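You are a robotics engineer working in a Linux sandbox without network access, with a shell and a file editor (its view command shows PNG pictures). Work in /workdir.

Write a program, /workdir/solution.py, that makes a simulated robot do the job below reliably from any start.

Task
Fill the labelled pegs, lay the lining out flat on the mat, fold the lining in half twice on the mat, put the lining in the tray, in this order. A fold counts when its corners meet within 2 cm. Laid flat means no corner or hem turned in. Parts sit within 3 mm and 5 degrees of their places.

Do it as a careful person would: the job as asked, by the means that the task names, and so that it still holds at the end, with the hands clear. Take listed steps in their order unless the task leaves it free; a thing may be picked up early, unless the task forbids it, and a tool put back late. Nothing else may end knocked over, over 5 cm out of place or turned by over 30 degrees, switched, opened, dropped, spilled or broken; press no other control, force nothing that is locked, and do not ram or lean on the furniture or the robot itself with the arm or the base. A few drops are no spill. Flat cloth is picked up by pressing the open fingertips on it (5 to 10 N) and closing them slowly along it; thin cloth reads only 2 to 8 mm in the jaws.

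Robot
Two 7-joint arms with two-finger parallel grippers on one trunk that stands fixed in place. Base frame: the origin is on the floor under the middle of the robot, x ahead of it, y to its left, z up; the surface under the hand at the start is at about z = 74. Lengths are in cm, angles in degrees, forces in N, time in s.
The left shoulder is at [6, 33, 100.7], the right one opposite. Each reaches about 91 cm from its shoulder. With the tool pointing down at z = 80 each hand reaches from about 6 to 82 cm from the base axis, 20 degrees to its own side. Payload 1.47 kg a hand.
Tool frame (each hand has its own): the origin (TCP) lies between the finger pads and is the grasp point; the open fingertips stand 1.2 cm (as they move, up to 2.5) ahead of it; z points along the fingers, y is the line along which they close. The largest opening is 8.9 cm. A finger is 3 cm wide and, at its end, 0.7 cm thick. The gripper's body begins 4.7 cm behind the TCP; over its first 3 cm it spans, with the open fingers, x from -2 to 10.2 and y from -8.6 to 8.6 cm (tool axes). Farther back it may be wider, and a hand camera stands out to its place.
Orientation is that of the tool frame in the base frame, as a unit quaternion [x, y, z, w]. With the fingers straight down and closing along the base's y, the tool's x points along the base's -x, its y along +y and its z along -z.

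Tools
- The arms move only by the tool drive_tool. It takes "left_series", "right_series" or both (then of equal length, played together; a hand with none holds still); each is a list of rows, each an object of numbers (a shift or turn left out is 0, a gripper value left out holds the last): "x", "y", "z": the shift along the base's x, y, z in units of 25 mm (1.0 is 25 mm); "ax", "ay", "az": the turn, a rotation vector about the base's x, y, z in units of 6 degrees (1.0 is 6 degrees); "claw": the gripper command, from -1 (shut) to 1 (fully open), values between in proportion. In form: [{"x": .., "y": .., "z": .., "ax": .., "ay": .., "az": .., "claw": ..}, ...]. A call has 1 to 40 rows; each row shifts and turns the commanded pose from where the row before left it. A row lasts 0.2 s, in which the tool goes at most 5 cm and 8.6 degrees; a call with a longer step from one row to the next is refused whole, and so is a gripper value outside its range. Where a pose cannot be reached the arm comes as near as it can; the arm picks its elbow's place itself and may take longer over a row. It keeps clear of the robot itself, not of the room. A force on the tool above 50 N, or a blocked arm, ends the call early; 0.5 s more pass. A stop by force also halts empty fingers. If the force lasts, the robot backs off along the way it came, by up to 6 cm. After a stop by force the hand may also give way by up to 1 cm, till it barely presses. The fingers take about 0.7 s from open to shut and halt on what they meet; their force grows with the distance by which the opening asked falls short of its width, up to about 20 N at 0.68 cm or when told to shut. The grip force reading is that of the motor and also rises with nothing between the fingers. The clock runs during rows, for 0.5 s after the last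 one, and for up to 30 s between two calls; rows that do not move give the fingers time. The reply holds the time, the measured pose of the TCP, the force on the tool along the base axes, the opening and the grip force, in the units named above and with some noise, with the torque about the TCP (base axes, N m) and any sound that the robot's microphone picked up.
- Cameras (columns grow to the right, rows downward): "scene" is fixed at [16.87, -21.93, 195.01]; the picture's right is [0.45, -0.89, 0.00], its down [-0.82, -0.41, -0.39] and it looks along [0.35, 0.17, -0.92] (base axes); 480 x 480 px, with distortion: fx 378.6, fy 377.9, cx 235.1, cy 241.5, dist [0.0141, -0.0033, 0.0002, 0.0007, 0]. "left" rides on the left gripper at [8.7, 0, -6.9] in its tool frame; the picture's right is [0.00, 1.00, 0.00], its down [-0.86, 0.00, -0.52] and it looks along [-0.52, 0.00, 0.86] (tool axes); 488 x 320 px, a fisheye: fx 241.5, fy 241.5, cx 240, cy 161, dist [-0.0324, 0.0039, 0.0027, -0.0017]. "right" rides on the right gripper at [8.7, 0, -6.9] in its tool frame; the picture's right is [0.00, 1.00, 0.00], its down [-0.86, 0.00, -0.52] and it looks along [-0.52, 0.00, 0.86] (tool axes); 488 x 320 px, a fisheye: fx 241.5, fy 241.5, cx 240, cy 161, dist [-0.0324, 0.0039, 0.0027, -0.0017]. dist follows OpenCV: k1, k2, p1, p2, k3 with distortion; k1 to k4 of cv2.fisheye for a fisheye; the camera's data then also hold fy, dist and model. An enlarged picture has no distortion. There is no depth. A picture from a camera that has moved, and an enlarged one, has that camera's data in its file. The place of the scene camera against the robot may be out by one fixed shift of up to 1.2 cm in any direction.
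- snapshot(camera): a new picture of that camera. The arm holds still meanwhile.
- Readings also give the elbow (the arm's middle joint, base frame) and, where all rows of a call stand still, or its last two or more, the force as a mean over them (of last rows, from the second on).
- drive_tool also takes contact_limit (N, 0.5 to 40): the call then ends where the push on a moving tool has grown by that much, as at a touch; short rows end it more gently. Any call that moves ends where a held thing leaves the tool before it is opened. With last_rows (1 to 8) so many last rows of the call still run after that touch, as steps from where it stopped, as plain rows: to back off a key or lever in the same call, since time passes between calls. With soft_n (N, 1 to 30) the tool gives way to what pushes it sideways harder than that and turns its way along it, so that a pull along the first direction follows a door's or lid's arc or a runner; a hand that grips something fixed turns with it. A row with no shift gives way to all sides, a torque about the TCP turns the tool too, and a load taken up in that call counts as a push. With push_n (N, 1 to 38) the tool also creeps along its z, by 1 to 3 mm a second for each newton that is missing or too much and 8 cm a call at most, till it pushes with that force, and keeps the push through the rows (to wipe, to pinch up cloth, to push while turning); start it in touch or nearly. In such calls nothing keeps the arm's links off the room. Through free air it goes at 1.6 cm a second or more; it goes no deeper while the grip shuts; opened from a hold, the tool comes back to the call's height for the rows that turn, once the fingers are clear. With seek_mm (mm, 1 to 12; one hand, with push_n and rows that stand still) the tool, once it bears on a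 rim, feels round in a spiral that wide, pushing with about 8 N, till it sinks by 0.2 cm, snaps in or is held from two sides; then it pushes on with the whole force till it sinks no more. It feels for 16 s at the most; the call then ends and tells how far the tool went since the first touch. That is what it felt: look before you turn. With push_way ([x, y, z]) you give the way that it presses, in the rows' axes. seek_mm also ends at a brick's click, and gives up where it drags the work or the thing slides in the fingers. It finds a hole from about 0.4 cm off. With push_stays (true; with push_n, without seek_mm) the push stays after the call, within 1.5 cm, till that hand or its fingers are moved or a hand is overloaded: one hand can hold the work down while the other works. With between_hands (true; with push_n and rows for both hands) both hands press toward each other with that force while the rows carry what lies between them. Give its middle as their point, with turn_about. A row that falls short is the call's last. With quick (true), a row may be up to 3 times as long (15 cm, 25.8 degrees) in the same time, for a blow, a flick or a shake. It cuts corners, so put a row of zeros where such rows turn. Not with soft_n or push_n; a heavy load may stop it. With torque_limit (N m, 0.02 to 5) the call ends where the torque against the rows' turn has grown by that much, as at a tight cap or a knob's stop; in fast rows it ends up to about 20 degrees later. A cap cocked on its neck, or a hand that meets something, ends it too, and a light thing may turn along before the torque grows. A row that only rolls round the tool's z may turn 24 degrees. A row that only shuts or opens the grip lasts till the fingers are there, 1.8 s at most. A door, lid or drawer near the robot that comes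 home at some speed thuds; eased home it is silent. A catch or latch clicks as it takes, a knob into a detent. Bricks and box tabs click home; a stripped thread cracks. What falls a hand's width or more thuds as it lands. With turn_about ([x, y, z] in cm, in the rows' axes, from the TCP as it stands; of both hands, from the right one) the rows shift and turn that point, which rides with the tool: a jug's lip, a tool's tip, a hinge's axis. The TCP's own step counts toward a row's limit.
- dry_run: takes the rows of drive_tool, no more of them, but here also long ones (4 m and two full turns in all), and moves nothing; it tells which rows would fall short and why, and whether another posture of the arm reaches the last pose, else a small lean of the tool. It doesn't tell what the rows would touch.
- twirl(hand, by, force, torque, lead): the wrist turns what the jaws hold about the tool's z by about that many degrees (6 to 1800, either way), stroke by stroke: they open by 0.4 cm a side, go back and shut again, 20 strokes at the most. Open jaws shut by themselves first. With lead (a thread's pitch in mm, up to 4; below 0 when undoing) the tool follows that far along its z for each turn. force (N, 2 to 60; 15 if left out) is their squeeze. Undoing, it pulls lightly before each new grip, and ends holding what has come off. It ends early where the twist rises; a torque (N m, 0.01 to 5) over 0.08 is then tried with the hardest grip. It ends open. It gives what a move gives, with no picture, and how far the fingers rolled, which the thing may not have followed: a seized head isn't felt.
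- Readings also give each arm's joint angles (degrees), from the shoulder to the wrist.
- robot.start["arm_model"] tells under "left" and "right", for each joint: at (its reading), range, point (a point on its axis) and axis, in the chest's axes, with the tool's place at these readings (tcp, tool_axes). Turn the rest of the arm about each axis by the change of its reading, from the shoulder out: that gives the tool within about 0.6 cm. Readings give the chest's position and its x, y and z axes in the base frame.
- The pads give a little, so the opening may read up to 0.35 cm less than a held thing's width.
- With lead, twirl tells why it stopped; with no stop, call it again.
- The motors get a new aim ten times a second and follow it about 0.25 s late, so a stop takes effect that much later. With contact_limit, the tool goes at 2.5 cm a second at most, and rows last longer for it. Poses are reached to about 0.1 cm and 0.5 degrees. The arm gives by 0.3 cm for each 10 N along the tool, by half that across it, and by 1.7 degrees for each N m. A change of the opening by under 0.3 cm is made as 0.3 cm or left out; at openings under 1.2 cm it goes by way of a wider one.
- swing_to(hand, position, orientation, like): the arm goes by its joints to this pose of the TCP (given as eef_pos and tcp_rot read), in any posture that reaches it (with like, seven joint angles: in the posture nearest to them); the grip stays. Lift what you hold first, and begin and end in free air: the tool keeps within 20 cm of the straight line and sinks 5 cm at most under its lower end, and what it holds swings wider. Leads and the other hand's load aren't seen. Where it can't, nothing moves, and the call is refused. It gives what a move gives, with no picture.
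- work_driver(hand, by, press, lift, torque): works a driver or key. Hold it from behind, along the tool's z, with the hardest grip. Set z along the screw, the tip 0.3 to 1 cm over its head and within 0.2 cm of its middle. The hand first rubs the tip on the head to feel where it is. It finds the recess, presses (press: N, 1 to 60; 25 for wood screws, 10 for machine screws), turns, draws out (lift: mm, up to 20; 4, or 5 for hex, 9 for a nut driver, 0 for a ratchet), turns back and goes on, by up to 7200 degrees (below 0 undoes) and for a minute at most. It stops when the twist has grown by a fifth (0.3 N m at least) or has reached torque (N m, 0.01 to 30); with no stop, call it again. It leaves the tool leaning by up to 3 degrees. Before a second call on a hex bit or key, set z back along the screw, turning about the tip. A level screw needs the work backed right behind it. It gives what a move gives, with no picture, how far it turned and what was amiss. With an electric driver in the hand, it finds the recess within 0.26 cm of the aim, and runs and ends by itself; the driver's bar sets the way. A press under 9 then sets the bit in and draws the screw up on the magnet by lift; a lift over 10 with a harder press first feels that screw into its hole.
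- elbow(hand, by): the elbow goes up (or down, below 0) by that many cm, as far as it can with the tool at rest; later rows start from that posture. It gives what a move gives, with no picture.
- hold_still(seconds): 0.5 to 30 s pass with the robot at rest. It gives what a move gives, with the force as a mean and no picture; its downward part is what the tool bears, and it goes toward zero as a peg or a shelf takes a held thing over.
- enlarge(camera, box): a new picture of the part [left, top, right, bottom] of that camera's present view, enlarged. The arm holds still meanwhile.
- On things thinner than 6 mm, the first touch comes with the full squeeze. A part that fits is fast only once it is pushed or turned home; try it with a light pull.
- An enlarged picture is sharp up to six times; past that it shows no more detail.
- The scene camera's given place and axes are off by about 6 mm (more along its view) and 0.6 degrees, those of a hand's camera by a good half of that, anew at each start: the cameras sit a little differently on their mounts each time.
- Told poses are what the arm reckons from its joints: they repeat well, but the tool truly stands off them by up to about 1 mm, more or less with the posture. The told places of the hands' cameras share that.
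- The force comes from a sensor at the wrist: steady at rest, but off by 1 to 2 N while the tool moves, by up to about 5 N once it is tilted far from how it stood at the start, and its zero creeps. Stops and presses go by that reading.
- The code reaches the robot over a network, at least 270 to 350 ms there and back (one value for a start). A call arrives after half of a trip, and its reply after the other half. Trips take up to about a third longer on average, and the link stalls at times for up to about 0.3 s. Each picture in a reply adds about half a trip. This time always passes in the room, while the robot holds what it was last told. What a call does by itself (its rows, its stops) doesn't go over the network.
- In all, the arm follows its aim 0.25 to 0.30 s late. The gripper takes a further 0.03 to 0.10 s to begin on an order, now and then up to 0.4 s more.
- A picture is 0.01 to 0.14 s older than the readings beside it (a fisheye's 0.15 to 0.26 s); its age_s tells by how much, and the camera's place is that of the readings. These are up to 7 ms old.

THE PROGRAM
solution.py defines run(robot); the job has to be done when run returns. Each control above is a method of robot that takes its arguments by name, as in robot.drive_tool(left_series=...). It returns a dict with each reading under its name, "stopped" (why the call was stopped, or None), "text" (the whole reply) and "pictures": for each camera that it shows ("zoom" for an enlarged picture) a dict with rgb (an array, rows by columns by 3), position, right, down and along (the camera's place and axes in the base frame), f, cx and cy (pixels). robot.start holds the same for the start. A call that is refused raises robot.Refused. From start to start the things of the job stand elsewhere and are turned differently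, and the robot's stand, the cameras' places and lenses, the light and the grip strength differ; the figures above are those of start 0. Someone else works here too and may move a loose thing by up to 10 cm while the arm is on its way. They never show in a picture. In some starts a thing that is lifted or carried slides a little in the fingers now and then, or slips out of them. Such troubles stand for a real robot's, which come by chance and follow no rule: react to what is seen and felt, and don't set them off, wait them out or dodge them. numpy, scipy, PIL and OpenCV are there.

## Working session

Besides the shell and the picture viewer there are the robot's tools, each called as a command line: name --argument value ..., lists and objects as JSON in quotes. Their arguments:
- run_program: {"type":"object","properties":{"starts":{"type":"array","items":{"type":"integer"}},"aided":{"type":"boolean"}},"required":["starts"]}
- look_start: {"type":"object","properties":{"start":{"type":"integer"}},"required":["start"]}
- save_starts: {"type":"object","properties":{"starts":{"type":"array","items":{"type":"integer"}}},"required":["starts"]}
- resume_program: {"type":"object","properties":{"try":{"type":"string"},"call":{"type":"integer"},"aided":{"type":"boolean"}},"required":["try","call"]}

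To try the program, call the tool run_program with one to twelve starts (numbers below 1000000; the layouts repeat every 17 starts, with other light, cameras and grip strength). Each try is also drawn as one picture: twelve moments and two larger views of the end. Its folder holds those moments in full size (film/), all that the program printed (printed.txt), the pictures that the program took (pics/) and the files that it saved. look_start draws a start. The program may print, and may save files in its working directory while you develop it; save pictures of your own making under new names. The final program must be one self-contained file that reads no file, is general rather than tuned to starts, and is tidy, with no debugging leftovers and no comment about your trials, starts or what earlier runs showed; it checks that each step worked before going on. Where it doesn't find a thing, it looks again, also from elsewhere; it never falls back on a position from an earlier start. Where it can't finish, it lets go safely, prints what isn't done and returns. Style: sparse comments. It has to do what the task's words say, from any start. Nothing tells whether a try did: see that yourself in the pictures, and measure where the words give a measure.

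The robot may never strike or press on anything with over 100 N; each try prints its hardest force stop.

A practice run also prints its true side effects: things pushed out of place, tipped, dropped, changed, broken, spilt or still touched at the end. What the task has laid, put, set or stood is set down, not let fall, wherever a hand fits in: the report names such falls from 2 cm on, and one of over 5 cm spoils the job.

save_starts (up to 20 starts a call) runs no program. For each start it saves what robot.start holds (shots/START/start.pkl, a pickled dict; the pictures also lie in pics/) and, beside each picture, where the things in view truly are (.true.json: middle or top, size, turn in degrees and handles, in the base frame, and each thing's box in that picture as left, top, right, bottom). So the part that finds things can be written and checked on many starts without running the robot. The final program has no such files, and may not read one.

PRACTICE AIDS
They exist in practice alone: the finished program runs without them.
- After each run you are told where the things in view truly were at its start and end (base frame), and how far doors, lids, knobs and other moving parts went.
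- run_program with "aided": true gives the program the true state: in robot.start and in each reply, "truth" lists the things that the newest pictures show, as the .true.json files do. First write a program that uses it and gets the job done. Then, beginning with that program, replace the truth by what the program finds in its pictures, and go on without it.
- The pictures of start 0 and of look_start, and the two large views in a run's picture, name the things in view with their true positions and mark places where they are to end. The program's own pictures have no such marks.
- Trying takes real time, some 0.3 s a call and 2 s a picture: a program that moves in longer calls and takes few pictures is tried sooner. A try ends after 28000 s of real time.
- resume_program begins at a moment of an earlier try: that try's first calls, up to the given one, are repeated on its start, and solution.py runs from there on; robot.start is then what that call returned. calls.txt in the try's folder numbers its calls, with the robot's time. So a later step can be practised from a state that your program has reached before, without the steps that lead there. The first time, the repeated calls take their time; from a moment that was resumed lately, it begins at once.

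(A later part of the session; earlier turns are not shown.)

```bash
cd /workdir/dev; ls; wc -l p*.py dbg.py; cat build.sh; cat e46.py; cat dbg.py
```

```text
_v.py
base0.py
build.sh
cornerstat.py
dbg.py
e1.py
e10.py
e11.py
e12.py
e13.py
e14.py
e15.py
e16.py
e17.py
e18.py
e19.py
e2.py
e20.py
e21.py
e22.py
e23.py
e24.py
e25.py
e26.py
e27.py
e28.py
e29.py
e3.py
e30.py
e31.py
e32.py
e33.py
e34.py
e35.py
e36.py
e37.py
e38.py
e39.py
e4.py
e40.py
e41.py
e42.py
e43.py
e44.py
e45.py
e46.py
e5.py
e6.py
e7.py
e8.py
e9.py
last.sh
lib3.py
lib5.py
mock.py
mont.py
mont2.py
off.py
old2_p5.py
old2_p6.py
old3_p5.py
old3_p6.py
old4_p5.py
old4_p6.py
old5_p5.py
old5_p6.py
old6_p5.py
old6_p6.py
old7_p5.py
old7_p6.py
old8_p5.py
old8_p6.py
old_p5.py
old_p6.py
opens.py
p1_core.py
p2_clothsee.py
p3_partsee.py
p4_pegs.py
p5_spread.py
p6_fold.py
p7_run.py
picat.py
steps.py
sum.sh
t1.py
t10.py
t11.py
t12.py
t13.py
t14.py
t15.py
t16.py
t17.py
t18.py
t2.py
t3.py
t4.py
t5.py
t6.py
t7.py
t8.py
t9.py
var.sh
  233 p1_core.py
  112 p2_clothsee.py
  134 p3_partsee.py
  232 p4_pegs.py
  537 p5_spread.py
  195 p6_fold.py
   52 p7_run.py
   12 picat.py
   29 dbg.py
 1536 total
#!/bin/bash
cd /workdir/dev; cat p1_core.py p2_clothsee.py p3_partsee.py p4_pegs.py p5_spread.py p6_fold.py p7_run.py dbg.py "$@" > ../solution.py; python3 -m py_compile ../solution.py
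class _Late(Exception): pass
_survey = survey
def survey(arms, home):
    if arms.reading['time_s'] > 2700: raise _Late()
    return _survey(arms, home)
_run = run
def run(robot):
    try:
        _run(robot)
    except _Late:
        print('LATE')
    except Exception:
        import traceback; log(traceback.format_exc()); print(traceback.format_exc()[-600:])
    print(round(_t.time()-_T0))


import time as _t, pickle as _pk, builtins as _b
np.set_printoptions(precision=1, suppress=True, linewidth=170)
_T0 = _t.time()
def log(*a):
    with open('log.txt', 'a') as f: _b.print(*a, file=f)
def lin(a):
    return [t for t in a.reading.get('truth', []) if t['name'] == 'lining']
def rep(a, tag='', hands=HANDS):
    o = a.reading
    s = ' '.join(f"{h[0]}{a.at(h)[:4]} F{a.force(h)} w{a.width(h)}/{o[h+'_finger_force']}" for h in hands)
    l = lin(a)
    log(f"[{tag}] t{o['time_s']} r{_t.time()-_T0:.0f} {s}", *( [str(l[0]['own_corners']).replace(' ',''), l[0]['lies_open']] if l else []))
_call = Arms.call
def _logged(self, name, **args):
    r = _call(self, name, **args)
    for line in r.get('text', '').split('\n'):
        if any(k in line for k in ('out of reach', 'sound', 'heard', 'microphone', 'stopped')) and 'as much as was asked' not in line:
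            log('   !!', r.get('time_s'), line[:260])
    return r
Arms.call = _logged
def short(c): return {k: np.round(v, 2 if k == 'crooked' else 1).tolist() for k, v in c.items() if k not in ('sides', 'index', 'blunt')}
def truth(a, tag):
    l = lin(a)
    if not l: return log(tag, 'no truth')
    k = np.array(l[0]['own_corners'])
    g = [round(length(k[i] - k[j]), 1) for i, j in ((0, 1), (2, 3), (0, 3), (1, 2), (0, 2), (1, 3))]
    log(tag, 't', a.reading['time_s'], 'gaps', g, 'open', l[0]['lies_open'], 'top', l[0]['top_z'], str(l[0]['own_corners']).replace(' ', ''))
```

```bash
cd /workdir/dev; cat p1_core.py p2_clothsee.py
```

```text
"""Fill the tray's pegs, lay the lining flat, fold it twice and put it in the tray.

Lengths are in cm and angles in degrees, in the base frame. A hand's pose is
[x, y, z, yaw, lean x, lean y]: the lean is the way in which the fingers tilt from straight down.
"""
import cv2
import numpy as np
from scipy import ndimage, optimize
from scipy.spatial.transform import Rotation

HANDS = ("left", "right")
OTHER = {"left": "right", "right": "left"}
SIDE = {"left": 1.0, "right": -1.0}
SHOULDER = {"left": np.array([6.0, 33.0, 100.7]), "right": np.array([6.0, -33.0, 100.7])}
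DOWN = np.diag([-1.0, 1.0, -1.0])
FULL_OPEN = 8.9
TABLE = 74.0


class Failed(Exception):
    """A step that could not be done."""


def heading(angle):
    return np.array([np.cos(np.radians(angle)), np.sin(np.radians(angle))])


def bearing(v):
    return float(np.degrees(np.arctan2(v[1], v[0])))


def wrap(angle, period=360.0):
    return (angle + period / 2) % period - period / 2


def length(v):
    return float(np.linalg.norm(v))


def unit(v):
    return np.asarray(v, float) / max(length(v), 1e-9)


def left_of(v):
    return np.array([-v[1], v[0]])


def pose(xy, z, yaw=0.0, lean=(0.0, 0.0)):
    return np.array([xy[0], xy[1], z, yaw, lean[0], lean[1]], float)


def raised(p, dz):
    return p + [0, 0, dz, 0, 0, 0]


def axes_of(p):
    tilt = Rotation.from_rotvec([p[5], -p[4], 0.0], degrees=True)
    return (tilt * Rotation.from_euler("z", p[3], degrees=True)).as_matrix() @ DOWN


def middle_yaw(hand, xy):
    """The yaw at which the wrist's last joint is in the middle of its range."""
    return bearing(np.asarray(xy)[:2] - SHOULDER[hand][:2]) + 180.0 * SIDE[hand]


def yaw_choices(hand, xy, yaw, period=180.0, span=170.0):
    mid = middle_yaw(hand, xy)
    base = mid + wrap(yaw - mid, period)
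    return [base + k * period for k in range(-4, 5) if abs(base + k * period - mid) <= span]


def spare_reach(hand, p):
    """By how much the arm could stretch farther at this pose."""
    along = axes_of(p)[:, 2]
    v = p[:3] - 24.7 * along - SHOULDER[hand]
    axial = float(v @ along)
    return 64.6 - float(np.hypot(axial, length(v - axial * along) - 7.6))


def reaches(hand, p, spare=1.0):
    wrist = p[:3] - 24.7 * axes_of(p)[:, 2] - SHOULDER[hand]
    return spare_reach(hand, p) > spare and length(wrist) > 16.5


def gap_to_line(points, start, end):
    share = np.clip((points - start) @ (end - start) / max(length(end - start) ** 2, 1e-9), 0, 1)
    return np.linalg.norm(points - start - np.multiply.outer(share, end - start), axis=-1)


def claw_of(width):
    return float(np.clip(2 * width / FULL_OPEN - 1, -1, 1))


class Arms:
    """The robot's two arms, moved by poses."""

    def __init__(self, robot):
        self.robot = robot
        self.reading = robot.start
        self.holding = {}  # for each hand on a corner, its yaw less the way in which that corner opens
        self.squint = 0.0  # how far to the side the right camera sees what is between the fingers

    def call(self, name, **args):
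        try:
            reply = getattr(self.robot, name)(**args)
        except self.robot.Refused as refusal:
            raise Failed(f"the robot refused {name}: {refusal}") from None
        if "left_eef_pos" in reply:
            self.reading = reply
        return reply

    def at(self, hand):
        place = np.array(self.reading[hand + "_eef_pos"], float)
        axes = Rotation.from_quat(self.reading[hand + "_tcp_rot"]).as_matrix()
        along = axes[:, 2]
        lean = unit(along[:2]) * np.degrees(np.arctan2(length(along[:2]), -along[2]))
        level = Rotation.from_rotvec([-lean[1], lean[0], 0.0], degrees=True).as_matrix() @ axes @ DOWN
        guess = middle_yaw(hand, place) + SIDE[hand] * self.reading[hand + "_joint angles"][6]
        return pose(place, place[2], guess + wrap(bearing(level[:, 0]) - guess), lean)

    def width(self, hand):
        return float(self.reading[hand + "_grip_width"])

    def force(self, hand):
        return np.array(self.reading.get(hand + "_mean force", self.reading[hand + "_wrist_force"]), float)

    def rows(self, stops, step=4.5, turn=8.0, widths=None):
        """Rows that take the hands through these stops, each a dict of hand and pose."""
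        now = {hand: self.at(hand) for stop in stops for hand in stop}
        series = {hand: [] for hand in now}
        for stop in stops:
            spans = {hand: stop.get(hand, now[hand]) - now[hand] for hand in now}
            count = max(max(length(d[:3]) / step, length(d[3:]) / turn) for d in spans.values())
            count = max(1, int(np.ceil(count)))
            for hand, span in spans.items():
                for _ in range(count):
                    after = now[hand] + span / count
                    spin = Rotation.from_matrix(axes_of(after) @ axes_of(now[hand]).T).as_rotvec(degrees=True)
                    values = np.r_[span[:3] / count / 2.5, spin / 6.0]
                    series[hand].append(dict(zip(("x", "y", "z", "ax", "ay", "az"), map(float, values))))
                    now[hand] = after
        for hand, width in (widths or {}).items():
            series[hand][0]["claw"] = claw_of(width)
        return series

    def play(self, series, **options):
        count = len(next(iter(series.values())))
        for first in range(0, count, 40):
            part = {hand + "_series": rows[first:first + 40] for hand, rows in series.items()}
            reply = self.call("drive_tool", **part, **options)
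            if reply["stopped"]:
                break
        return reply

    def go(self, *stops, step=4.5, turn=8.0, widths=None, **options):
        return self.play(self.rows(stops, step, turn, widths), **options)

    def move(self, hand, *poses, width=None, **options):
        return self.go(*({hand: p} for p in poses), widths=None if width is None else {hand: width}, **options)

    def grip(self, widths, count=1, **options):
        """Take the jaws to these widths, evenly over so many rows."""
        series = {hand: [{"claw": claw_of(w)} for w in np.linspace(self.width(hand), width, count + 1)[1:]] + [{}]
                  for hand, width in widths.items()}
        return self.play(series, **options)

    def snap(self, camera, box=None):
        if box is None:
            picture = dict(self.call("snapshot", camera=camera)["pictures"][camera])
        else:
            picture = dict(self.call("enlarge", camera=camera, box=box)["pictures"]["zoom"])
        picture["image"] = balanced(picture["rgb"])[0]
        return picture

    def lift(self, hands, by, **options):
        return self.go({hand: raised(self.at(hand), by) for hand in hands}, **options)

    def is_at(self, hand, p):
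        return length(self.at(hand)[:3] - p[:3]) < 0.6 and length(self.at(hand)[3:] - p[3:]) < 4


# ---------------------------------------------------------------- pictures

def frame_of(picture):
    return np.array([picture["right"], picture["down"], picture["along"]], float)


def project(picture, points):
    """Pixels of points in the base frame."""
    local = (np.asarray(points, float) - picture["position"]) @ frame_of(picture).T
    radius = np.maximum(np.hypot(local[..., 0], local[..., 1]), 1e-9)
    if picture.get("model") == "fisheye":
        angle = np.minimum(np.arctan2(radius, local[..., 2]), 1.5)
        scale = angle * np.polyval(np.r_[picture["dist"][::-1], 1.0], angle ** 2) / radius
    else:
        scale = 1.0 / np.maximum(local[..., 2], 1e-3)
    return local[..., :2] * scale[..., None] * [picture["f"], picture.get("fy", picture["f"])] + [
        picture["cx"], picture["cy"]]


def rays(picture, pixels):
    """Unit directions in the base frame through these pixels."""
    flat = (np.asarray(pixels, float) - [picture["cx"], picture["cy"]]) / [
        picture["f"], picture.get("fy", picture["f"])]
    radius = np.maximum(np.linalg.norm(flat, axis=-1, keepdims=True), 1e-9)
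    angle = np.arctan(radius)
    if picture.get("model") == "fisheye":
        angle = radius
        for _ in range(8):
            angle = radius / np.polyval(np.r_[picture["dist"][::-1], 1.0], angle ** 2)
    return np.concatenate([flat / radius * np.sin(angle), np.cos(angle)], -1) @ frame_of(picture)


def on_level(picture, pixels, z):
    way = rays(picture, pixels)
    return picture["position"] + way * (z - picture["position"][2]) / np.minimum(way[..., 2:], -1e-3)


MAT_COLOUR = np.array([72.0, 105.0, 91.0])


def balanced(rgb, gain=None):
    """The picture with each channel scaled so that the green mat has its usual colour, and that scale."""
    image = rgb.astype(np.float32)
    if gain is None:
        hsv = cv2.cvtColor(image / 255, cv2.COLOR_RGB2HSV)
        mat = (hsv[..., 0] > 85) & (hsv[..., 0] < 200) & (hsv[..., 1] > 0.15) & (hsv[..., 2] > 0.15)
        gain = MAT_COLOUR / np.median(image[mat], axis=0) if mat.mean() > 0.02 else np.ones(3)
    return image * np.asarray(gain, np.float32), gain


def hsv_of(image):
    return cv2.cvtColor(np.maximum(image, 0).astype(np.float32) / 255, cv2.COLOR_RGB2HSV).transpose(2, 0, 1)


# ---------------------------------------------------------------- seeing the lining

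SPACING = 0.2
SQUARE = np.array([[-1, -1], [1, -1], [1, 1], [-1, 1]])


def clear_of_gripper(picture):
    """The part of a hand camera's picture that the open gripper and the lens's rim leave free."""
    rows, cols = np.mgrid[:picture["rgb"].shape[0], :picture["rgb"].shape[1]]
    if picture.get("model") != "fisheye":
        return rows >= 0
    inside = (np.hypot(cols - 243.5, rows - 160) < 236) & (rows > 0)
    return inside & ((rows < 192) | ((abs(cols - 243.5) < 72) & (rows < 290)))


def lining_mask(image):
    hue, sat, val = hsv_of(cv2.GaussianBlur(image, (0, 0), 0.7))
    yellow = (hue > 36) & (hue < 75) & (val > 0.05)
    sure = cv2.morphologyEx((yellow & (sat > 0.56) & (val > 0.16)).astype(np.uint8), cv2.MORPH_OPEN, np.ones((3, 3)))
    likely = yellow & (sat > 0.30) & ((hue > 41) | (sat > 0.5))
    labels, _ = ndimage.label(likely)
    counts = np.bincount(labels[sure > 0], minlength=2)
    counts[0] = 0
    if counts.max() < 40:
        return np.zeros(image.shape[:2], bool)
    mask = cv2.morphologyEx((labels == counts.argmax()).astype(np.uint8), cv2.MORPH_CLOSE, np.ones((3, 3)))
    return ndimage.binary_fill_holes(mask)


def resampled(ring):
    ring = np.vstack([ring, ring[:1]])
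    run = np.r_[0, np.cumsum(np.linalg.norm(np.diff(ring, axis=0), axis=1))]
    marks = np.arange(0, run[-1], SPACING)
    return np.stack([np.interp(marks, run, ring[:, k]) for k in (0, 1)], 1)


class Outline:
    """The lining's outline in one picture, on the level of the table, counter-clockwise."""

    def __init__(self, picture):
        self.picture = picture
        self.mask = lining_mask(picture["image"])
        if not self.mask.any():
            raise Failed("the lining is not in view")
        fine = cv2.resize(cv2.GaussianBlur(self.mask.astype(np.float32), (0, 0), 0.6), None, fx=3, fy=3) > 0.5
        ring = max(cv2.findContours(fine.astype(np.uint8), cv2.RETR_EXTERNAL, cv2.CHAIN_APPROX_NONE)[0], key=len)
        self.pixels = ndimage.gaussian_filter1d((ring[:, 0] - 1) / 3.0, 1.5, axis=0, mode="wrap")
        points = np.clip(on_level(picture, self.pixels, TABLE + 0.2)[:, :2], -150, 200)
        if cv2.contourArea(points.astype(np.float32), oriented=True) < 0:
            points = points[::-1]
        self.points = resampled(points)
        free = ndimage.binary_erosion(clear_of_gripper(picture), iterations=2)
        spots = self.pixel_of(self.points)
        self.seen = free[spots[:, 1], spots[:, 0]]
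        moments = cv2.moments(self.points.astype(np.float32))
        self.area = moments["m00"]
        self.middle = np.array([moments["m10"], moments["m01"]]) / max(self.area, 1e-6)
        self.axes = heading(wrap(box_round(self.points)[1], 90) + np.array([0, 90])).T

    def pixel_of(self, points):
        spots = project(self.picture, np.c_[points, np.full(len(points), TABLE + 0.2)])
        return np.clip(np.round(spots), 0, np.array(self.mask.shape[::-1]) - 1).astype(int)

    def depth(self, xy):
        """How far inside the outline this place lies."""
        return cv2.pointPolygonTest(self.points.astype(np.float32), (float(xy[0]), float(xy[1])), True)

    def stretch(self, index, start, end):
        """The outline's points from so many cm after this point to so many."""
        steps = np.arange(round(start / SPACING), round(end / SPACING) + 1)
        return self.points[(index + steps) % len(self.points)]

    def corners(self):
        """Pointed places: dicts of tip, inward direction, opening angle and how crooked their sides are."""
        shift = round(2.0 / SPACING)
        ahead = np.roll(self.points, -shift, 0) - self.points
        behind = self.points - np.roll(self.points, shift, 0)
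        turn = np.degrees(np.arctan2(behind[:, 0] * ahead[:, 1] - behind[:, 1] * ahead[:, 0], (ahead * behind).sum(1)))
        peaks = (turn == ndimage.maximum_filter1d(turn, 2 * shift + 1, mode="wrap")) & (turn > 28) & self.seen
        return [self.corner(index, 0.8, 3.5) for index in np.flatnonzero(peaks)]

    def corner(self, index, start, end):
        """The corner at this point, from lines through the outline so many cm to either side of it."""
        tip, lines, crooked = self.points[index], [], 0.0
        for part in (self.stretch(index, start, end), self.stretch(index, -end, -start)):
            mean = part.mean(0)
            way = np.linalg.svd(part - mean, full_matrices=False)[2][0]
            lines.append((mean, way if way @ (mean - tip) > 0 else -way))
            crooked = max(crooked, float(np.std((part - mean) @ left_of(way))))
        (a, u), (b, v) = lines
        meet = a + u * np.linalg.lstsq(np.c_[u, -v], b - a, rcond=None)[0][0]
        return dict(tip=meet if length(meet - tip) < 0.6 else tip, meet=meet, inward=unit(u + v), sides=(u, v),
                    crooked=crooked, angle=float(np.degrees(np.arccos(np.clip(u @ v, -1, 1)))),
                    blunt=np.linalg.norm(self.points - meet, axis=1).min(),
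                    runs=(self.straight(index, 1, a, u), self.straight(index, -1, b, v)))

    def outermost(self):
        """The indices of the four outermost points, counter-clockwise from the near right one."""
        return (self.points @ (SQUARE @ self.axes).T).argmax(0)

    def spans(self, axis):
        """The size along this axis of the outline's box, near both ends of the other axis and in its middle."""
        along, across = ((self.points - self.middle) @ self.axes[[axis, 1 - axis]].T).T
        return np.array([np.ptp(along[abs(across - mark) < 0.6]) for mark in (across.min() + 3, 0, across.max() - 3)])

    def straight(self, index, sense, point, way):
        """For how many cm the outline follows this line."""
        part = self.stretch(index, 0, 12) if sense > 0 else self.stretch(index, -12, 0)[::-1]
        off = abs((part - point) @ left_of(way))[4:] > 0.3 + 0.02 * np.arange(len(part) - 4) * SPACING
        return (4 + (off.argmax() if off.any() else len(off))) * SPACING
```

```bash
cd /workdir/dev; cat p3_partsee.py p4_pegs.py
```

```text
# ---------------------------------------------------------------- seeing the parts, the pegs and the board

DECK, PEG_TOP, PEG_RING = TABLE + 2.8, TABLE + 5.0, 1.3
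FAR_LIMIT = 58.5
PARTS = {"black": dict(name="roll of webbing", radius=2.8, height=2.5, core=0.875),
         "teal": dict(name="roll of binding", radius=2.6, height=2.0, core=0.875),
         "red": dict(name="spool of thread", radius=1.7, height=5.0, core=1.7)}


class Plan:
    """A picture redrawn as seen from straight above, on one level, with its colours sorted."""

    def __init__(self, picture, middle, half, z, cell=0.1, light=135):
        self.picture, self.z, self.cell = picture, z, cell
        ticks = np.arange(-half, half + cell / 2, cell)
        self.grid = np.stack(np.meshgrid(middle[0] + ticks, middle[1] + ticks, indexing="ij"), -1)
        image = self.sample(self.grid)
        hue, sat, val = hsv_of(image)
        self.masks = dict(white=image.min(-1) > light,
                          red=((hue > 330) | (hue < 10)) & (sat > 0.42) & (val > 0.15),
                          teal=(hue > 170) & (hue < 205) & (sat > 0.42),
                          black=(sat < 0.3) & (val > 0.02) & (val < 0.4),
                          green=(hue > 120) & (hue < 175) & (sat > 0.18),
                          blue=(hue > 208) & (hue < 250) & (sat > 0.28),
                          wood=(hue > 12) & (hue < 42) & (sat > 0.18) & (sat < 0.56) & (val > 0.36))
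        self.near = self.grid[..., 0] < FAR_LIMIT

    def sample(self, points):
        spots = project(self.picture, np.dstack([points, np.full(points.shape[:2], self.z)])).astype(np.float32)
        return cv2.remap(self.picture["image"], spots[..., 0], spots[..., 1], cv2.INTER_LINEAR)

    def share(self, colour, inner, outer):
        """For each place, how much of a ring round it has this colour."""
        ticks = np.arange(-round(outer / self.cell), round(outer / self.cell) + 1) * self.cell
        radius = np.hypot(*np.meshgrid(ticks, ticks))
        ring = ((radius >= inner) & (radius <= outer)).astype(np.float32)
        return cv2.filter2D(self.masks[colour].astype(np.float32), -1, ring / ring.sum(),
                            borderType=cv2.BORDER_CONSTANT)

    def best(self, score, least):
        score = score * self.near
        return self.grid[np.unravel_index(score.argmax(), score.shape)] if score.max() > least else None

    def circle(self, middle, radius):
        """The middle of the bright circle's outer edge, found from a guess."""
        ways = heading(np.arange(0, 360, 6)).T
        for span in (0.4, 0.25):
            radii = radius + np.linspace(-span, span, 41)
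            light = self.sample(middle + ways[:, None] * radii[None, :, None]).min(-1)
            fall = -ndimage.gaussian_filter1d(light, 2.5, axis=1, order=1)
            clear = fall.max(1) > 0.5 * np.percentile(fall.max(1), 75)
            edge = (middle + ways * radii[fall.argmax(1), None])[clear]
            if len(edge) < 12:
                break
            fit = optimize.least_squares(lambda c: np.linalg.norm(edge - c[:2], axis=1) - c[2], [*middle, radius],
                                         loss="cauchy", f_scale=0.03).x
            middle, radius = fit[:2], fit[2]
        return middle

    def blobs(self, colour, least):
        """The points of each patch of this colour that covers so many square cm, the largest first."""
        mask = ndimage.binary_opening(self.masks[colour] & self.near, iterations=max(1, round(0.3 / self.cell)))
        labels, _ = ndimage.label(mask)
        counts = np.bincount(labels[mask], minlength=2)
        return [self.grid[labels == k] for k in np.argsort(-counts) if counts[k] * self.cell ** 2 > least]


def box_round(points):
    """Middle, direction of the long side, and the two sides of the smallest box round these points."""
    middle, sides, angle = cv2.minAreaRect(points.astype(np.float32))
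    return np.array(middle), angle + (90.0 if sides[0] < sides[1] else 0.0), max(sides), min(sides)


def find_top(picture, colour, near, half, top, light=135):
    """The middle of an upright part's top face, which is taken to be at this height."""
    plan = Plan(picture, near, half + 3, top, light=light)
    score = 1 - plan.share("white", 0, 0.3)
    if colour == "red":
        score *= plan.share("white", 0.75, 1.45) * (1 - plan.share("white", 2.1, 2.7))
    else:
        score *= np.minimum(plan.share("white", 0.55, 0.85) * 1.6, 1) * plan.share(colour, 1.2, 2.1)
    middle = plan.best(score, 0.7 if colour == "red" else 0.4)
    return None if middle is None else plan.circle(middle, PARTS[colour]["core"])


def find_part(picture, colour, near, half, floor):
    """A part's place and, for a spool on its side, the direction of its axis."""
    middle = find_top(picture, colour, near, half, floor + PARTS[colour]["height"])
    if middle is not None:
        return dict(xy=middle, axis=None)
    thread = Plan(picture, near, half + 3, floor + 2.1).blobs("red", 8) if colour == "red" else []
    return dict(xy=thread[0].mean(0), axis=box_round(thread[0])[1]) if thread else None


def find_peg(picture, colour, near, half):
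    """The foot of the empty peg on the disc of this colour."""
    plan = Plan(picture, near, half + 2.5, DECK)
    score = plan.share(colour, 0.5, 1.0) * plan.share("blue", 1.5, 2.3) ** 2
    middle = plan.best(score, 0.25)
    return None if middle is None else plan.circle(middle, PEG_RING)


def under(picture):
    return on_level(picture, np.array([243.0, 110.0]), TABLE)[:2]


class Tray:
    """The tray and its empty pegs in one picture. Its own x runs from its middle towards the pegs."""

    def __init__(self, picture):
        patches = Plan(picture, under(picture), 32, DECK, 0.2).blobs("blue", 10)
        boxes = [box_round(np.vstack(patches[:count + 1])) for count in range(len(patches))]
        boxes = [box for box in boxes if abs(box[2] - 30) < 2.5 and abs(box[3] - 25) < 2.5]
        if not boxes:
            raise Failed("the tray is not in view")
        self.middle, yaw = boxes[0][:2]
        self.yaw = wrap(yaw, 180)
        self.axes = np.array([heading(self.yaw), heading(self.yaw + 90)])
        self.well = self.place(-3.8, 0)
        self.pegs = {}
        for colour, size in PARTS.items():
            xy = find_top(picture, colour, self.place(11.3, 0), 10, DECK + size["height"])
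            if xy is None or min(length(xy - self.place(11.3, y)) for y in (-8.25, 0, 8.25)) > 0.9:
                self.pegs[colour] = find_peg(picture, colour, self.place(11.3, 0), 10)

    def place(self, x, y):
        return self.middle + np.array([x, y]) @ self.axes

    def level(self, points):
        """The height of what lies under these points."""
        x, y = np.moveaxis((points - self.middle) @ self.axes.T, -1, 0)
        return np.where((abs(x) < 15.2) & (abs(y) < 12.7) & ((abs(x + 3.8) > 10.4) | (abs(y) > 11.8)), DECK, TABLE + 0.6)


# ---------------------------------------------------------------- filling the pegs

REST = {"left": pose([39, 28], 100, 10, [-16, 0]), "right": pose([46, -38], 102, -12, [-16, 0])}
PART_VIEWS = [("left", REST["left"]), ("right", pose([44, -10], 102, 0, [-16, 0])), ("right", REST["right"]),
              ("left", pose([52, 38], 104, 15, [-8, 0]))]
TRAY_VIEWS = [REST["right"], pose([50, -28], 106, -5, [-16, 0]), pose([48, -48], 106, -25, [-14, 5])]
POSTURE = [0, -5, 0, 115, 0, 90, -145]
SIGHT = 9.5
PEG_YAW = -40.0


def untwist(arms):
    """Swing each free arm back to its plain posture if its elbow or wrist has wandered."""
    for hand in HANDS:
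        joints = arms.reading[hand + "_joint angles"]
        if hand not in arms.holding and max(abs(joints[2]), abs(joints[4])) > 50:
            goal = REST[hand] + [0, 0, 4, 25 * SIDE[hand], 0, 0]
            arms.go({hand: goal, **parked(arms, [hand])})
            log('UNTWIST', hand, joints, arms.reading[hand + "_joint angles"])
            try:
                arms.call("swing_to", hand=hand, position=goal[:3].tolist(), like=POSTURE,
                          orientation=Rotation.from_matrix(axes_of(goal)).as_quat().tolist())
            except Failed as e:
                log('  ', e)
                arms.call("elbow", hand=hand, by=40)
            log('  now', arms.reading[hand + "_joint angles"], arms.at(hand), arms.reading['time_s'])


def parked(arms, busy):
    return {hand: REST[hand] for hand in HANDS if hand not in busy and hand not in arms.holding}


def look_from(arms, hand, view):
    untwist(arms)
    arms.go({hand: view, OTHER[hand]: REST[OTHER[hand]]}, widths={hand: FULL_OPEN})
    return arms.snap(hand)


def find_tray(arms):
    for view in TRAY_VIEWS:
        try:
            return Tray(look_from(arms, "right", view))
        except Failed:
            continue
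    raise Failed("the tray is not in view")


def locate(arms, colour):
    """The part of this colour, and the others that the same picture shows."""
    for hand, view in PART_VIEWS:
        picture = look_from(arms, hand, view)
        parts = {each: find_part(picture, each, under(picture), 24, TABLE + 0.6) for each in PARTS}
        if parts[colour]:
            return parts.pop(colour), {each: part for each, part in parts.items() if part}
    raise Failed(f"the {PARTS[colour]['name']} is not in view")


def grasps(arms, hand, colour, part, others, tray):
    """The poses in which this hand can take the part with its fingers clear of the tray, the best first."""
    xy, size = part["xy"], PARTS[colour]
    floor = float(tray.level(xy))
    if part["axis"] is None:
        z = floor + max(2.6, size["height"] - 1.6)
        poses = [pose(xy, z, middle_yaw(hand, xy) + turn) for turn in range(-165, 166, 5)]
    else:
        poses = [pose(xy, floor + 2.4, yaw, 15 * heading(yaw)) for yaw in yaw_choices(hand, xy, part["axis"])]
    prints = np.array([(x, side * (size["radius"] + y)) for x in (-1.5, 0, 1.5) for y in (0.5, 1.3, 2.1)
                       for side in (-1, 1)])

    def is_clear(p):
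        return tray.level(xy + prints @ [heading(p[3]), heading(p[3] + 90)]).max() < max(p[2] - 2.3, floor + 0.1)

    def cost(p):
        camera, jaws = xy - 10 * heading(p[3]), (size["radius"] + 4) * heading(p[3] + 90)
        room = min([gap_to_line(other["xy"], xy - jaws, xy + jaws) - 4.5 for other in others.values()] + [1.5])
        return -room + 0.2 * max(0, 20 - length(camera - SHOULDER[hand][:2])) + abs(p[3] - arms.at(hand)[3]) / 200

    return sorted((p for p in poses if reaches(hand, p) and is_clear(p)), key=cost)


def set_down(arms, hand, z):
    arms.move(hand, np.r_[arms.at(hand)[:2], z, arms.at(hand)[3:]], step=0.4, contact_limit=3)


def holds(arms, hand, colour):
    return abs(arms.width(hand) - 2 * PARTS[colour]["radius"]) < 0.7


def carry(arms, hand, colour, *poses):
    if arms.move(hand, *poses, step=3)["stopped"] or not holds(arms, hand, colour):
        raise Failed(f"the {PARTS[colour]['name']} slipped out")


def take(arms, hand, colour, grasp, rise):
    """Go down over the part with the jaws a little wider than it, grip it and lift it."""
    arms.move(hand, raised(grasp, 3.5))
    if arms.move(hand, grasp, step=0.5, contact_limit=4)["stopped"]:
        arms.lift([hand], 0.5)
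    if arms.at(hand)[2] > grasp[2] + 1.3:
        raise Failed("something is under the fingers")
    arms.grip({hand: 2 * PARTS[colour]["radius"] - 1.2}, 4)
    arms.grip({hand: 0})
    carry(arms, hand, colour, raised(grasp, rise))


def slide_clear(arms, xy, tray):
    """Draw a part away from the tray's walls with the fingertips on top of it."""
    way = unit(tray.well - xy) * (1 if max(abs(tray.axes @ (xy - tray.middle)) - [15, 12.5]) < 0 else -1)
    arms.go({"right": pose(xy, TABLE + 10, PEG_YAW), "left": REST["left"]}, widths={"right": 0})
    set_down(arms, "right", TABLE + 3.5)
    arms.play({"right": [{"x": way[0] / 4, "y": way[1] / 4}] * 8}, push_n=2)
    arms.lift(["right"], 8)


def stand_on_mat(arms, colour, tray):
    """Bring the part to a free spot that the right hand reaches, stand it there and return that spot."""
    part, others = locate(arms, colour)
    size = PARTS[colour]
    spot = np.array([41.0, max(-6.0, tray.middle[1] + 27)])
    hand = "left" if part["xy"][1] > spot[1] - 10 else "right"
    for _ in range(4):
        choices = grasps(arms, hand, colour, part, others, tray)
        if not choices and length(part["xy"] - tray.middle) < 24:
            slide_clear(arms, part["xy"], tray)
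        for grasp in choices[::max(1, len(choices) // 6)][:3]:
            arms.go({hand: raised(grasp, 9), OTHER[hand]: REST[OTHER[hand]]}, widths={hand: 2 * size["radius"] + 2.6})
            if arms.is_at(hand, raised(grasp, 9)):
                break
        else:
            raise Failed(f"the {size['name']} is out of reach")
        before, part = part, find_part(arms.snap(hand), colour, part["xy"], 11, float(tray.level(part["xy"])))
        if part is None:
            raise Failed(f"the {size['name']} has gone")
        lying = part["axis"] is not None
        if length(part["xy"] - before["xy"]) < 1.5 and lying == (before["axis"] is not None):
            break
    grasp[:2] = part["xy"]
    log('part', colour, part, grasp)
    standing = [other["xy"] for each, other in others.items() if each == "red" and other["axis"] is None]
    take(arms, hand, colour, grasp, 6.5 if any(gap_to_line(xy, part["xy"], spot) < 9 for xy in standing) else 4.2)
    rep(arms, 'taken', [hand])
    z = arms.at(hand)[2]
    if lying:
        yaw = middle_yaw(hand, spot) + 90 * SIDE[hand]
        carry(arms, hand, colour, pose(spot, z, yaw, 15 * heading(yaw)), pose(spot, TABLE + 5, yaw, -75 * heading(yaw)))
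    else:
        yaw = min(yaw_choices(hand, spot, grasp[3], 30, 160), key=lambda y: abs(y - grasp[3]))
        carry(arms, hand, colour, pose(spot, z, yaw), pose(spot, grasp[2] + 1, yaw))
    rep(arms, 'carried', [hand]); log(arms.at(hand), arms.reading[hand + '_joint angles'])
    set_down(arms, hand, TABLE + 1.8)
    rep(arms, 'set', [hand])
    arms.grip({hand: 2 * size["radius"] + 2.6}, 2)
    arms.lift([hand], 9)
    if lying:
        arms.move(hand, pose(spot, 92, yaw))
    return spot


def sight(arms, xy, z, find):
    """Bring the right hand straight over what `find` shows; the same view each time cancels the camera's errors."""
    for _ in range(3):
        arms.go({"right": pose(xy, z + SIGHT, PEG_YAW), "left": REST["left"]})
        picture = arms.snap("right")
        before, xy = xy, find(picture, xy)
        if xy is None:
            break
        if length(xy - before) < 1.2:
            return xy, picture
    raise Failed("it is not where it was seen")


def put_on_peg(arms, colour, spot, tray):
    size = PARTS[colour]
    top = TABLE + size["height"]
    if tray.pegs[colour] is None:
        raise Failed(f"the peg for the {size['name']} is hidden")
    xy, _ = sight(arms, spot, top, lambda picture, near: find_top(picture, colour, near, 11, top))
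    grasp = pose(xy, max(TABLE + 2.6, top - 1), PEG_YAW)
    arms.grip({"right": 2 * size["radius"] + 2.6})
    take(arms, "right", colour, grasp, 4.2)
    rep(arms, 'regrip', ['right'])
    carry(arms, "right", colour, pose(tray.place(0, 0), grasp[2] + 4.2, PEG_YAW),
          pose(tray.pegs[colour] + 5 * unit(tray.middle - tray.pegs[colour]), DECK + SIGHT, PEG_YAW))
    peg, picture = sight(arms, tray.pegs[colour], DECK, lambda picture, near: find_peg(picture, colour, near, 11))
    here, across = arms.at("right"), heading(PEG_YAW + 90)
    held = find_top(picture, colour, here[:2], 0.5, here[2] + top - grasp[2], 80) if colour != "red" else None
    if held is not None:
        arms.squint = (held - here[:2]) @ across
    log('squint', held is not None, round(arms.squint * 10, 1))
    seat = pose(peg - arms.squint * across, grasp[2] + DECK - TABLE, PEG_YAW)
    carry(arms, "right", colour, raised(seat, PEG_TOP - DECK + 1.2))
    set_down(arms, "right", seat[2] - 1)
    log('over seat', round(arms.at('right')[2] - seat[2], 2), arms.force('right'))
    for options in (dict(push_n=8), dict(push_n=6, seek_mm=5)):
        if arms.at("right")[2] > seat[2] + (1.4 if "seek_mm" in options else 0.2):
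            arms.play({"right": [{}] * 8}, **options)
            log(options, 'over seat', round(arms.at('right')[2] - seat[2], 2), arms.force('right'))
    if arms.at("right")[2] > seat[2] + 1.4:
        carry(arms, "right", colour, raised(arms.at("right"), 1.5), pose(tray.middle, seat[2] + 3, PEG_YAW),
              pose(spot, grasp[2] + 4.2, PEG_YAW))
        raise Failed(f"the {size['name']} does not go on its peg")
    arms.grip({"right": 2 * size["radius"] + 1.6}, 2)
    arms.lift(["right"], 7)


def let_go(arms):
    """Set down whatever the hands hold, open them and raise them."""
    for hand in HANDS:
        if arms.reading[hand + "_finger_force"] > 5 and arms.width(hand) > 1.5:
            set_down(arms, hand, TABLE + 1.8)
        arms.grip({hand: min(FULL_OPEN, arms.width(hand) + 2.5)})
        arms.lift([hand], max(0.0, 88 - arms.at(hand)[2]))


def fill_pegs(arms):
    tries = dict.fromkeys(PARTS, 10)
    while True:
        tray = find_tray(arms)
        colour = next((colour for colour in tray.pegs if tries[colour]), None)
        if colour is None:
            break
        tries[colour] -= 1
        try:
            put_on_peg(arms, colour, stand_on_mat(arms, colour, tray), tray)
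        except Failed as trouble:
            log('TROUBLE', trouble)
            let_go(arms)
    if tray.pegs:
        raise Failed("not on the pegs: " + ", ".join(PARTS[colour]["name"] for colour in tray.pegs))
    return tray
```

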